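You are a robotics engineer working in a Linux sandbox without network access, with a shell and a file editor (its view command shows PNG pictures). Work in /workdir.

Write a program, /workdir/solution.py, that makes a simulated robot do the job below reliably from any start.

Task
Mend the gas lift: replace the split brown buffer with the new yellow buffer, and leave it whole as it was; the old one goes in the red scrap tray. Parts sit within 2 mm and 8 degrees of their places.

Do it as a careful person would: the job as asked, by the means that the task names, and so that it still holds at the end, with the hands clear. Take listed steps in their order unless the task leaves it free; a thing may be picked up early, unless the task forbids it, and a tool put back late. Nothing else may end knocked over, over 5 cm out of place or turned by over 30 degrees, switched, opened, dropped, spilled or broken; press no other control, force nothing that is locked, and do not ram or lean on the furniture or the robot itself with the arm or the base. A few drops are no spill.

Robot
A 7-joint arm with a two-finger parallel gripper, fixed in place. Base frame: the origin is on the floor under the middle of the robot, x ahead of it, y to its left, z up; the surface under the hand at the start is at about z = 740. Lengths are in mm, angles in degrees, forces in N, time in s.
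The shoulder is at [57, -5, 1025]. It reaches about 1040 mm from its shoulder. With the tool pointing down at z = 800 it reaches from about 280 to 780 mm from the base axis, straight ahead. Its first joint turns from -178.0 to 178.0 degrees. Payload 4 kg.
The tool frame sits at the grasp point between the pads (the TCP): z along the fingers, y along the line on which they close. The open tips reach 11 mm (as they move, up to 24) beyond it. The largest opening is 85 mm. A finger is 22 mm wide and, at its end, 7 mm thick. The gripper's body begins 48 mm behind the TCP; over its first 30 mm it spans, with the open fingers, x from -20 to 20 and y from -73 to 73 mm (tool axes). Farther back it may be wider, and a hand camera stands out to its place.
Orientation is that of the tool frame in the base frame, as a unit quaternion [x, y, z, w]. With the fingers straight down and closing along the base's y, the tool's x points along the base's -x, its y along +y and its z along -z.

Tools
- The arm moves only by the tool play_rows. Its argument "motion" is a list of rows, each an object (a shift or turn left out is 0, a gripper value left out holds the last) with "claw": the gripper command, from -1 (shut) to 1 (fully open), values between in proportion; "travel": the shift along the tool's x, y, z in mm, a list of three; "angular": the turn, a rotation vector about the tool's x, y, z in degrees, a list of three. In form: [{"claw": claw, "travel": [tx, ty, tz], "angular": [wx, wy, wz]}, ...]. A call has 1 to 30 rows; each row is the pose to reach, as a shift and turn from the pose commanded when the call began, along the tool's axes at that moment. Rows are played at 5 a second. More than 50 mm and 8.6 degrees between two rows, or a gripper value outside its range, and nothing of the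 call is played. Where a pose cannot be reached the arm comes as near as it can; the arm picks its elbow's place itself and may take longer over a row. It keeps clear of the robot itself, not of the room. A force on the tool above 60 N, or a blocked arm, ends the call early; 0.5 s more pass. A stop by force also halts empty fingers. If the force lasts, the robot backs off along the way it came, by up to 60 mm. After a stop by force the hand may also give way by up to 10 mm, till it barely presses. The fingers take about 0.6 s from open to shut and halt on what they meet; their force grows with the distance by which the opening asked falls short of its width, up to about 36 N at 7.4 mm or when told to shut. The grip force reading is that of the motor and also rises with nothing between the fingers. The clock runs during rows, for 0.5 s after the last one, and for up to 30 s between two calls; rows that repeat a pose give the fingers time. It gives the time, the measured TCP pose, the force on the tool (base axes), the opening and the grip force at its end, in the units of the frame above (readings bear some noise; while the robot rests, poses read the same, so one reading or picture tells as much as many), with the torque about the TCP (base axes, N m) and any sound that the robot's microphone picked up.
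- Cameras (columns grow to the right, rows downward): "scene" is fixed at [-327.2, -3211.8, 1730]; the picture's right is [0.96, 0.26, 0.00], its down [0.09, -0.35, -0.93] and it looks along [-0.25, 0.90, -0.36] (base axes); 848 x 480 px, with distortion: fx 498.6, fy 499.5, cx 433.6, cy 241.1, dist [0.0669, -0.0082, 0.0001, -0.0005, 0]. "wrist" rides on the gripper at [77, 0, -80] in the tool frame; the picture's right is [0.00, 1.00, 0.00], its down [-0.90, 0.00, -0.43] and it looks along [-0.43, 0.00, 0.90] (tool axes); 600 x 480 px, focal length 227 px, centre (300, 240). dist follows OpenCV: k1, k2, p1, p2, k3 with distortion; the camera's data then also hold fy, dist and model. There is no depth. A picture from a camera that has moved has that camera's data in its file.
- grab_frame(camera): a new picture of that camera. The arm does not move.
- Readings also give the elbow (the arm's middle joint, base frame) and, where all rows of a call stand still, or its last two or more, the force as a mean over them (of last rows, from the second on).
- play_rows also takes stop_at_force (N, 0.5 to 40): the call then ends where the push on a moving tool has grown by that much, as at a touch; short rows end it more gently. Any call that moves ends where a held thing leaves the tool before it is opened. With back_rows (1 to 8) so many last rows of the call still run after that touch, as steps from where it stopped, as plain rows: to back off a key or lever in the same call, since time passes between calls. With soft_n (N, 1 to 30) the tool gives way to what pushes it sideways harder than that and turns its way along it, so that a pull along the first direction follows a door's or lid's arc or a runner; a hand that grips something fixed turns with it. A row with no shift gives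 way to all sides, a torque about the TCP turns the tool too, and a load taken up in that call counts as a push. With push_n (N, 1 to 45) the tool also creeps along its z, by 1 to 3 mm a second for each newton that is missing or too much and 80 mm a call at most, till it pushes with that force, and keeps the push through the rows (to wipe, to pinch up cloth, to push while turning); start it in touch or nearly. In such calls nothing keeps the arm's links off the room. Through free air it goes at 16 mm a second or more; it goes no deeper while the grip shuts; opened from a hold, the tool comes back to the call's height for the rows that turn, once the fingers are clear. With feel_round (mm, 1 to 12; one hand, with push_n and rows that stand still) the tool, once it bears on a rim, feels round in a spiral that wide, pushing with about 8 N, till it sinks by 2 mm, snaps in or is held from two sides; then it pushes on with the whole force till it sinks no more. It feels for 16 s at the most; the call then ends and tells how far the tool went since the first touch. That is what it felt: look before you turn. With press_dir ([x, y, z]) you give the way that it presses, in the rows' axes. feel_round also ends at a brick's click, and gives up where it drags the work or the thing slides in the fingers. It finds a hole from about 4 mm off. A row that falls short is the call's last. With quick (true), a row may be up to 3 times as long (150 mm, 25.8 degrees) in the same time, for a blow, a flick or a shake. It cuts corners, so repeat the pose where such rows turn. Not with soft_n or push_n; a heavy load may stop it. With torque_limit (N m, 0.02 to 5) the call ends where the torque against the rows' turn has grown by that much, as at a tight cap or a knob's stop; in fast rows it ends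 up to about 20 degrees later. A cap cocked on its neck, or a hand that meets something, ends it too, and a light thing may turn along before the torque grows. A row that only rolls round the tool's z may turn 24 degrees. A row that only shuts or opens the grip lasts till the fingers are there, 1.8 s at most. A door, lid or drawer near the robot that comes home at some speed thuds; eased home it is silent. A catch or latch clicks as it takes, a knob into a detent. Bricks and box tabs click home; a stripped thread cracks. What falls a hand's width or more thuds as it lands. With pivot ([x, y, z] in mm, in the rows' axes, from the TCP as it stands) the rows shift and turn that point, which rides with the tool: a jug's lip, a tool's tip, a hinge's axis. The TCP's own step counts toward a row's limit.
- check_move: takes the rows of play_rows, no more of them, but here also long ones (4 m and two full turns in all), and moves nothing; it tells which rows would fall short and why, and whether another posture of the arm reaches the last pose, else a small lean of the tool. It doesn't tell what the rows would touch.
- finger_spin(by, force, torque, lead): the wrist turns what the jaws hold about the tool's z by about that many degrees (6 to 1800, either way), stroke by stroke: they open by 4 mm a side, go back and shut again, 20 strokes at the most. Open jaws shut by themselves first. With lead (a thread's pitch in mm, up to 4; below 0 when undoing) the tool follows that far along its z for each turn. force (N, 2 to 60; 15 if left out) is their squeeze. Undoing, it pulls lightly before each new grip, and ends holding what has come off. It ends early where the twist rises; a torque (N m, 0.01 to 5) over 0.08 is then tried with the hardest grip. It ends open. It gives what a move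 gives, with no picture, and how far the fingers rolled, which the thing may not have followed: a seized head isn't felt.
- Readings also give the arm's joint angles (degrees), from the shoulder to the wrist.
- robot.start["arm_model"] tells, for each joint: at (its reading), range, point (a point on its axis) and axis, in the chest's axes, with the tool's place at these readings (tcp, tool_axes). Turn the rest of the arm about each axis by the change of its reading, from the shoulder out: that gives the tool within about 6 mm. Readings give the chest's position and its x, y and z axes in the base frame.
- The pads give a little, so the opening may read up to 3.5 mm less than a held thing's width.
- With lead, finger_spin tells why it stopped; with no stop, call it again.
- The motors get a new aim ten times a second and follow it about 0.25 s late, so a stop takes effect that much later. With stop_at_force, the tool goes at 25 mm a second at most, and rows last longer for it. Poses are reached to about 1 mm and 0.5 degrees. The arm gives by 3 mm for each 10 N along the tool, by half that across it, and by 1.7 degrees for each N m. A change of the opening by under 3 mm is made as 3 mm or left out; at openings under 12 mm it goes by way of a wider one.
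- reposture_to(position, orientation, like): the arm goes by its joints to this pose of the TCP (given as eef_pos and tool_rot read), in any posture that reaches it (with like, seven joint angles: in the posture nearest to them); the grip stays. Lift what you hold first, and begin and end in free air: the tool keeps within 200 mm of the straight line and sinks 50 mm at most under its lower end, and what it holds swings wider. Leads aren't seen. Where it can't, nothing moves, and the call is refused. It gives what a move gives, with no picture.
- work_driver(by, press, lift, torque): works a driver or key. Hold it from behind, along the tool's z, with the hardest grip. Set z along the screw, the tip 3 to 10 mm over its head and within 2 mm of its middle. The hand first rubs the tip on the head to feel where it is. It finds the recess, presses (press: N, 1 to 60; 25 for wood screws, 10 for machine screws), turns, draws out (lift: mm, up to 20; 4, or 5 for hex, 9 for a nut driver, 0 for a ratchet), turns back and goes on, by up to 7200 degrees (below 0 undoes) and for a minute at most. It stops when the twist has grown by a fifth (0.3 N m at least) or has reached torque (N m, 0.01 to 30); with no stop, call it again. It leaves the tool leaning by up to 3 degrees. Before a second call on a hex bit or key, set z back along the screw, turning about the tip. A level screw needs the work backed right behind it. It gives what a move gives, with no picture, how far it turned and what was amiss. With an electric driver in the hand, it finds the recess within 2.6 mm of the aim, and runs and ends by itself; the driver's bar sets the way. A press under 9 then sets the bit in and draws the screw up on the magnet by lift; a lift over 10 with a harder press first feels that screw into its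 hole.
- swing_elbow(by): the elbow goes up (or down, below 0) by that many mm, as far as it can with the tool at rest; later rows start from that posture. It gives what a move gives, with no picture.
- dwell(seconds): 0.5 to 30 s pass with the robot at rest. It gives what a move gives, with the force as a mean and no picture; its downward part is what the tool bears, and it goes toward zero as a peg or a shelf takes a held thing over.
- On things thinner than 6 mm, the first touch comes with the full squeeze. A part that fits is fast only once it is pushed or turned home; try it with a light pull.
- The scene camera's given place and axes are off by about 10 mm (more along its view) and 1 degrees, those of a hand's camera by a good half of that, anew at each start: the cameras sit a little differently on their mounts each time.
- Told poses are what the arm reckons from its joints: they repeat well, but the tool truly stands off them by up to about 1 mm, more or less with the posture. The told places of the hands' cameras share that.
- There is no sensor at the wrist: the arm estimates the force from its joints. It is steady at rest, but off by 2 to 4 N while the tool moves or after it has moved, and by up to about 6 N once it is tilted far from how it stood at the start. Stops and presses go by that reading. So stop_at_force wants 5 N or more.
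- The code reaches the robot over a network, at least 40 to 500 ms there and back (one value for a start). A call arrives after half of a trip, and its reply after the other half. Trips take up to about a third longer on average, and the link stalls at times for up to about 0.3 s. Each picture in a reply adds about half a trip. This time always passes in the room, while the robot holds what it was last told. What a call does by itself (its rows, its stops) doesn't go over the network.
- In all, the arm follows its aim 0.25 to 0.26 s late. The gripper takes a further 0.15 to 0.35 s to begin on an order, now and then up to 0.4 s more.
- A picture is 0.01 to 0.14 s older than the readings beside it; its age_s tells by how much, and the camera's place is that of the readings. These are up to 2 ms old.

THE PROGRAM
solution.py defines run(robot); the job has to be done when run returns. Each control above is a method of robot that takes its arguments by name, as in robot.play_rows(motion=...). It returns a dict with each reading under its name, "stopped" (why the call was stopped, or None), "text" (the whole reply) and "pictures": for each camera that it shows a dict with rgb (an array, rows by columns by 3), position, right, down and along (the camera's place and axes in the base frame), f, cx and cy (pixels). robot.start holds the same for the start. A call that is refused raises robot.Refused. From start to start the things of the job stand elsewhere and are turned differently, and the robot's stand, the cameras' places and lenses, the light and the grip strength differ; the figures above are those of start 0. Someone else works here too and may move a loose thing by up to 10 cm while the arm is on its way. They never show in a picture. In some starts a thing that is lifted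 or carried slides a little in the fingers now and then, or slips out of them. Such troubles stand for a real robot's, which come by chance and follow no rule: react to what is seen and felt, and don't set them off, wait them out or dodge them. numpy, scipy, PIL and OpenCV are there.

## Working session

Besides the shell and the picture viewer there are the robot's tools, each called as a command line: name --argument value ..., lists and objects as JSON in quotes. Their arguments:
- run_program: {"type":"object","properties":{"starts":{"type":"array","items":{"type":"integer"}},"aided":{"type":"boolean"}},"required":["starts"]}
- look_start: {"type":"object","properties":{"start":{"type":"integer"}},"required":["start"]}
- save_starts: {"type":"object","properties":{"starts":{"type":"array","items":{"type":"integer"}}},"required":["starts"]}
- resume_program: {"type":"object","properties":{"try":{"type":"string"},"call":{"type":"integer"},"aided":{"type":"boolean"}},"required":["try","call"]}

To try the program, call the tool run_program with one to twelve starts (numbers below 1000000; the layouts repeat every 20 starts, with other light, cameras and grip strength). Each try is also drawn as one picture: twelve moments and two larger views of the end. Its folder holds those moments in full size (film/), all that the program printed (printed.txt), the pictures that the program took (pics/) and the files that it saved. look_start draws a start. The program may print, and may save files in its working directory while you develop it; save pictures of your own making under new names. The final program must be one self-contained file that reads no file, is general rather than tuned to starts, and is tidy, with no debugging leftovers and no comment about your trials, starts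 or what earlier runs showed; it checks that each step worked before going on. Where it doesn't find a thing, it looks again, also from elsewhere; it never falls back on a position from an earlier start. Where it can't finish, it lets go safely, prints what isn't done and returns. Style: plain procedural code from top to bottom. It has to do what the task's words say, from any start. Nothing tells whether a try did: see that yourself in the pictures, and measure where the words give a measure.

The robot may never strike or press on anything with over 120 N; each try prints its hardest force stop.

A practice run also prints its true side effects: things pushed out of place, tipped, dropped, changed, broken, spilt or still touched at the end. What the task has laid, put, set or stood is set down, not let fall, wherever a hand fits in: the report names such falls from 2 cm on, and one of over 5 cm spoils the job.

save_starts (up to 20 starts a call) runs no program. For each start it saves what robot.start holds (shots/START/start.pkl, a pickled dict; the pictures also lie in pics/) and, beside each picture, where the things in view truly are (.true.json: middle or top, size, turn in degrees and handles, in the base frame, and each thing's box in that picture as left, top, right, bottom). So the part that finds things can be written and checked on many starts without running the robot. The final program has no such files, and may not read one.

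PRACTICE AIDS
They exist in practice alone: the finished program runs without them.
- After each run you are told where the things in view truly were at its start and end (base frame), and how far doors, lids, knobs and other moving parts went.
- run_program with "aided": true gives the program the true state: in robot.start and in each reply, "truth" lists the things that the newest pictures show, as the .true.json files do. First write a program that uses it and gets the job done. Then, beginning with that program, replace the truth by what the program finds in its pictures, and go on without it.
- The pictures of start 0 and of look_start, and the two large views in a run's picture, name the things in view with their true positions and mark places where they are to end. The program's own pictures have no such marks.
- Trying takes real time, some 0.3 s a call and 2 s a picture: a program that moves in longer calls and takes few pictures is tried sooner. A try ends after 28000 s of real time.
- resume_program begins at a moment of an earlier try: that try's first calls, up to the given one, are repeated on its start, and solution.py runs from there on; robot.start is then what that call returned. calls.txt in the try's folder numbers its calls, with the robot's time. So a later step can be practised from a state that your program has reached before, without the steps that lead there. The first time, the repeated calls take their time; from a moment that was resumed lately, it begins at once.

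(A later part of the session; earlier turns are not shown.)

View /tmp/m3.png

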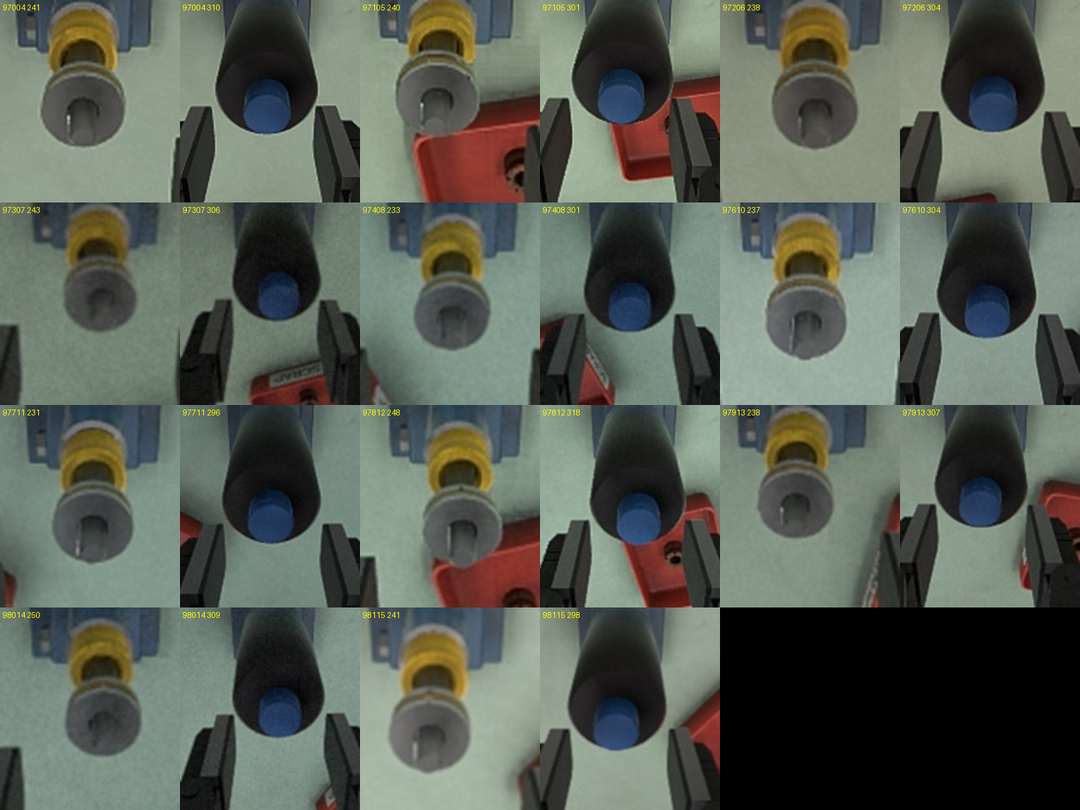

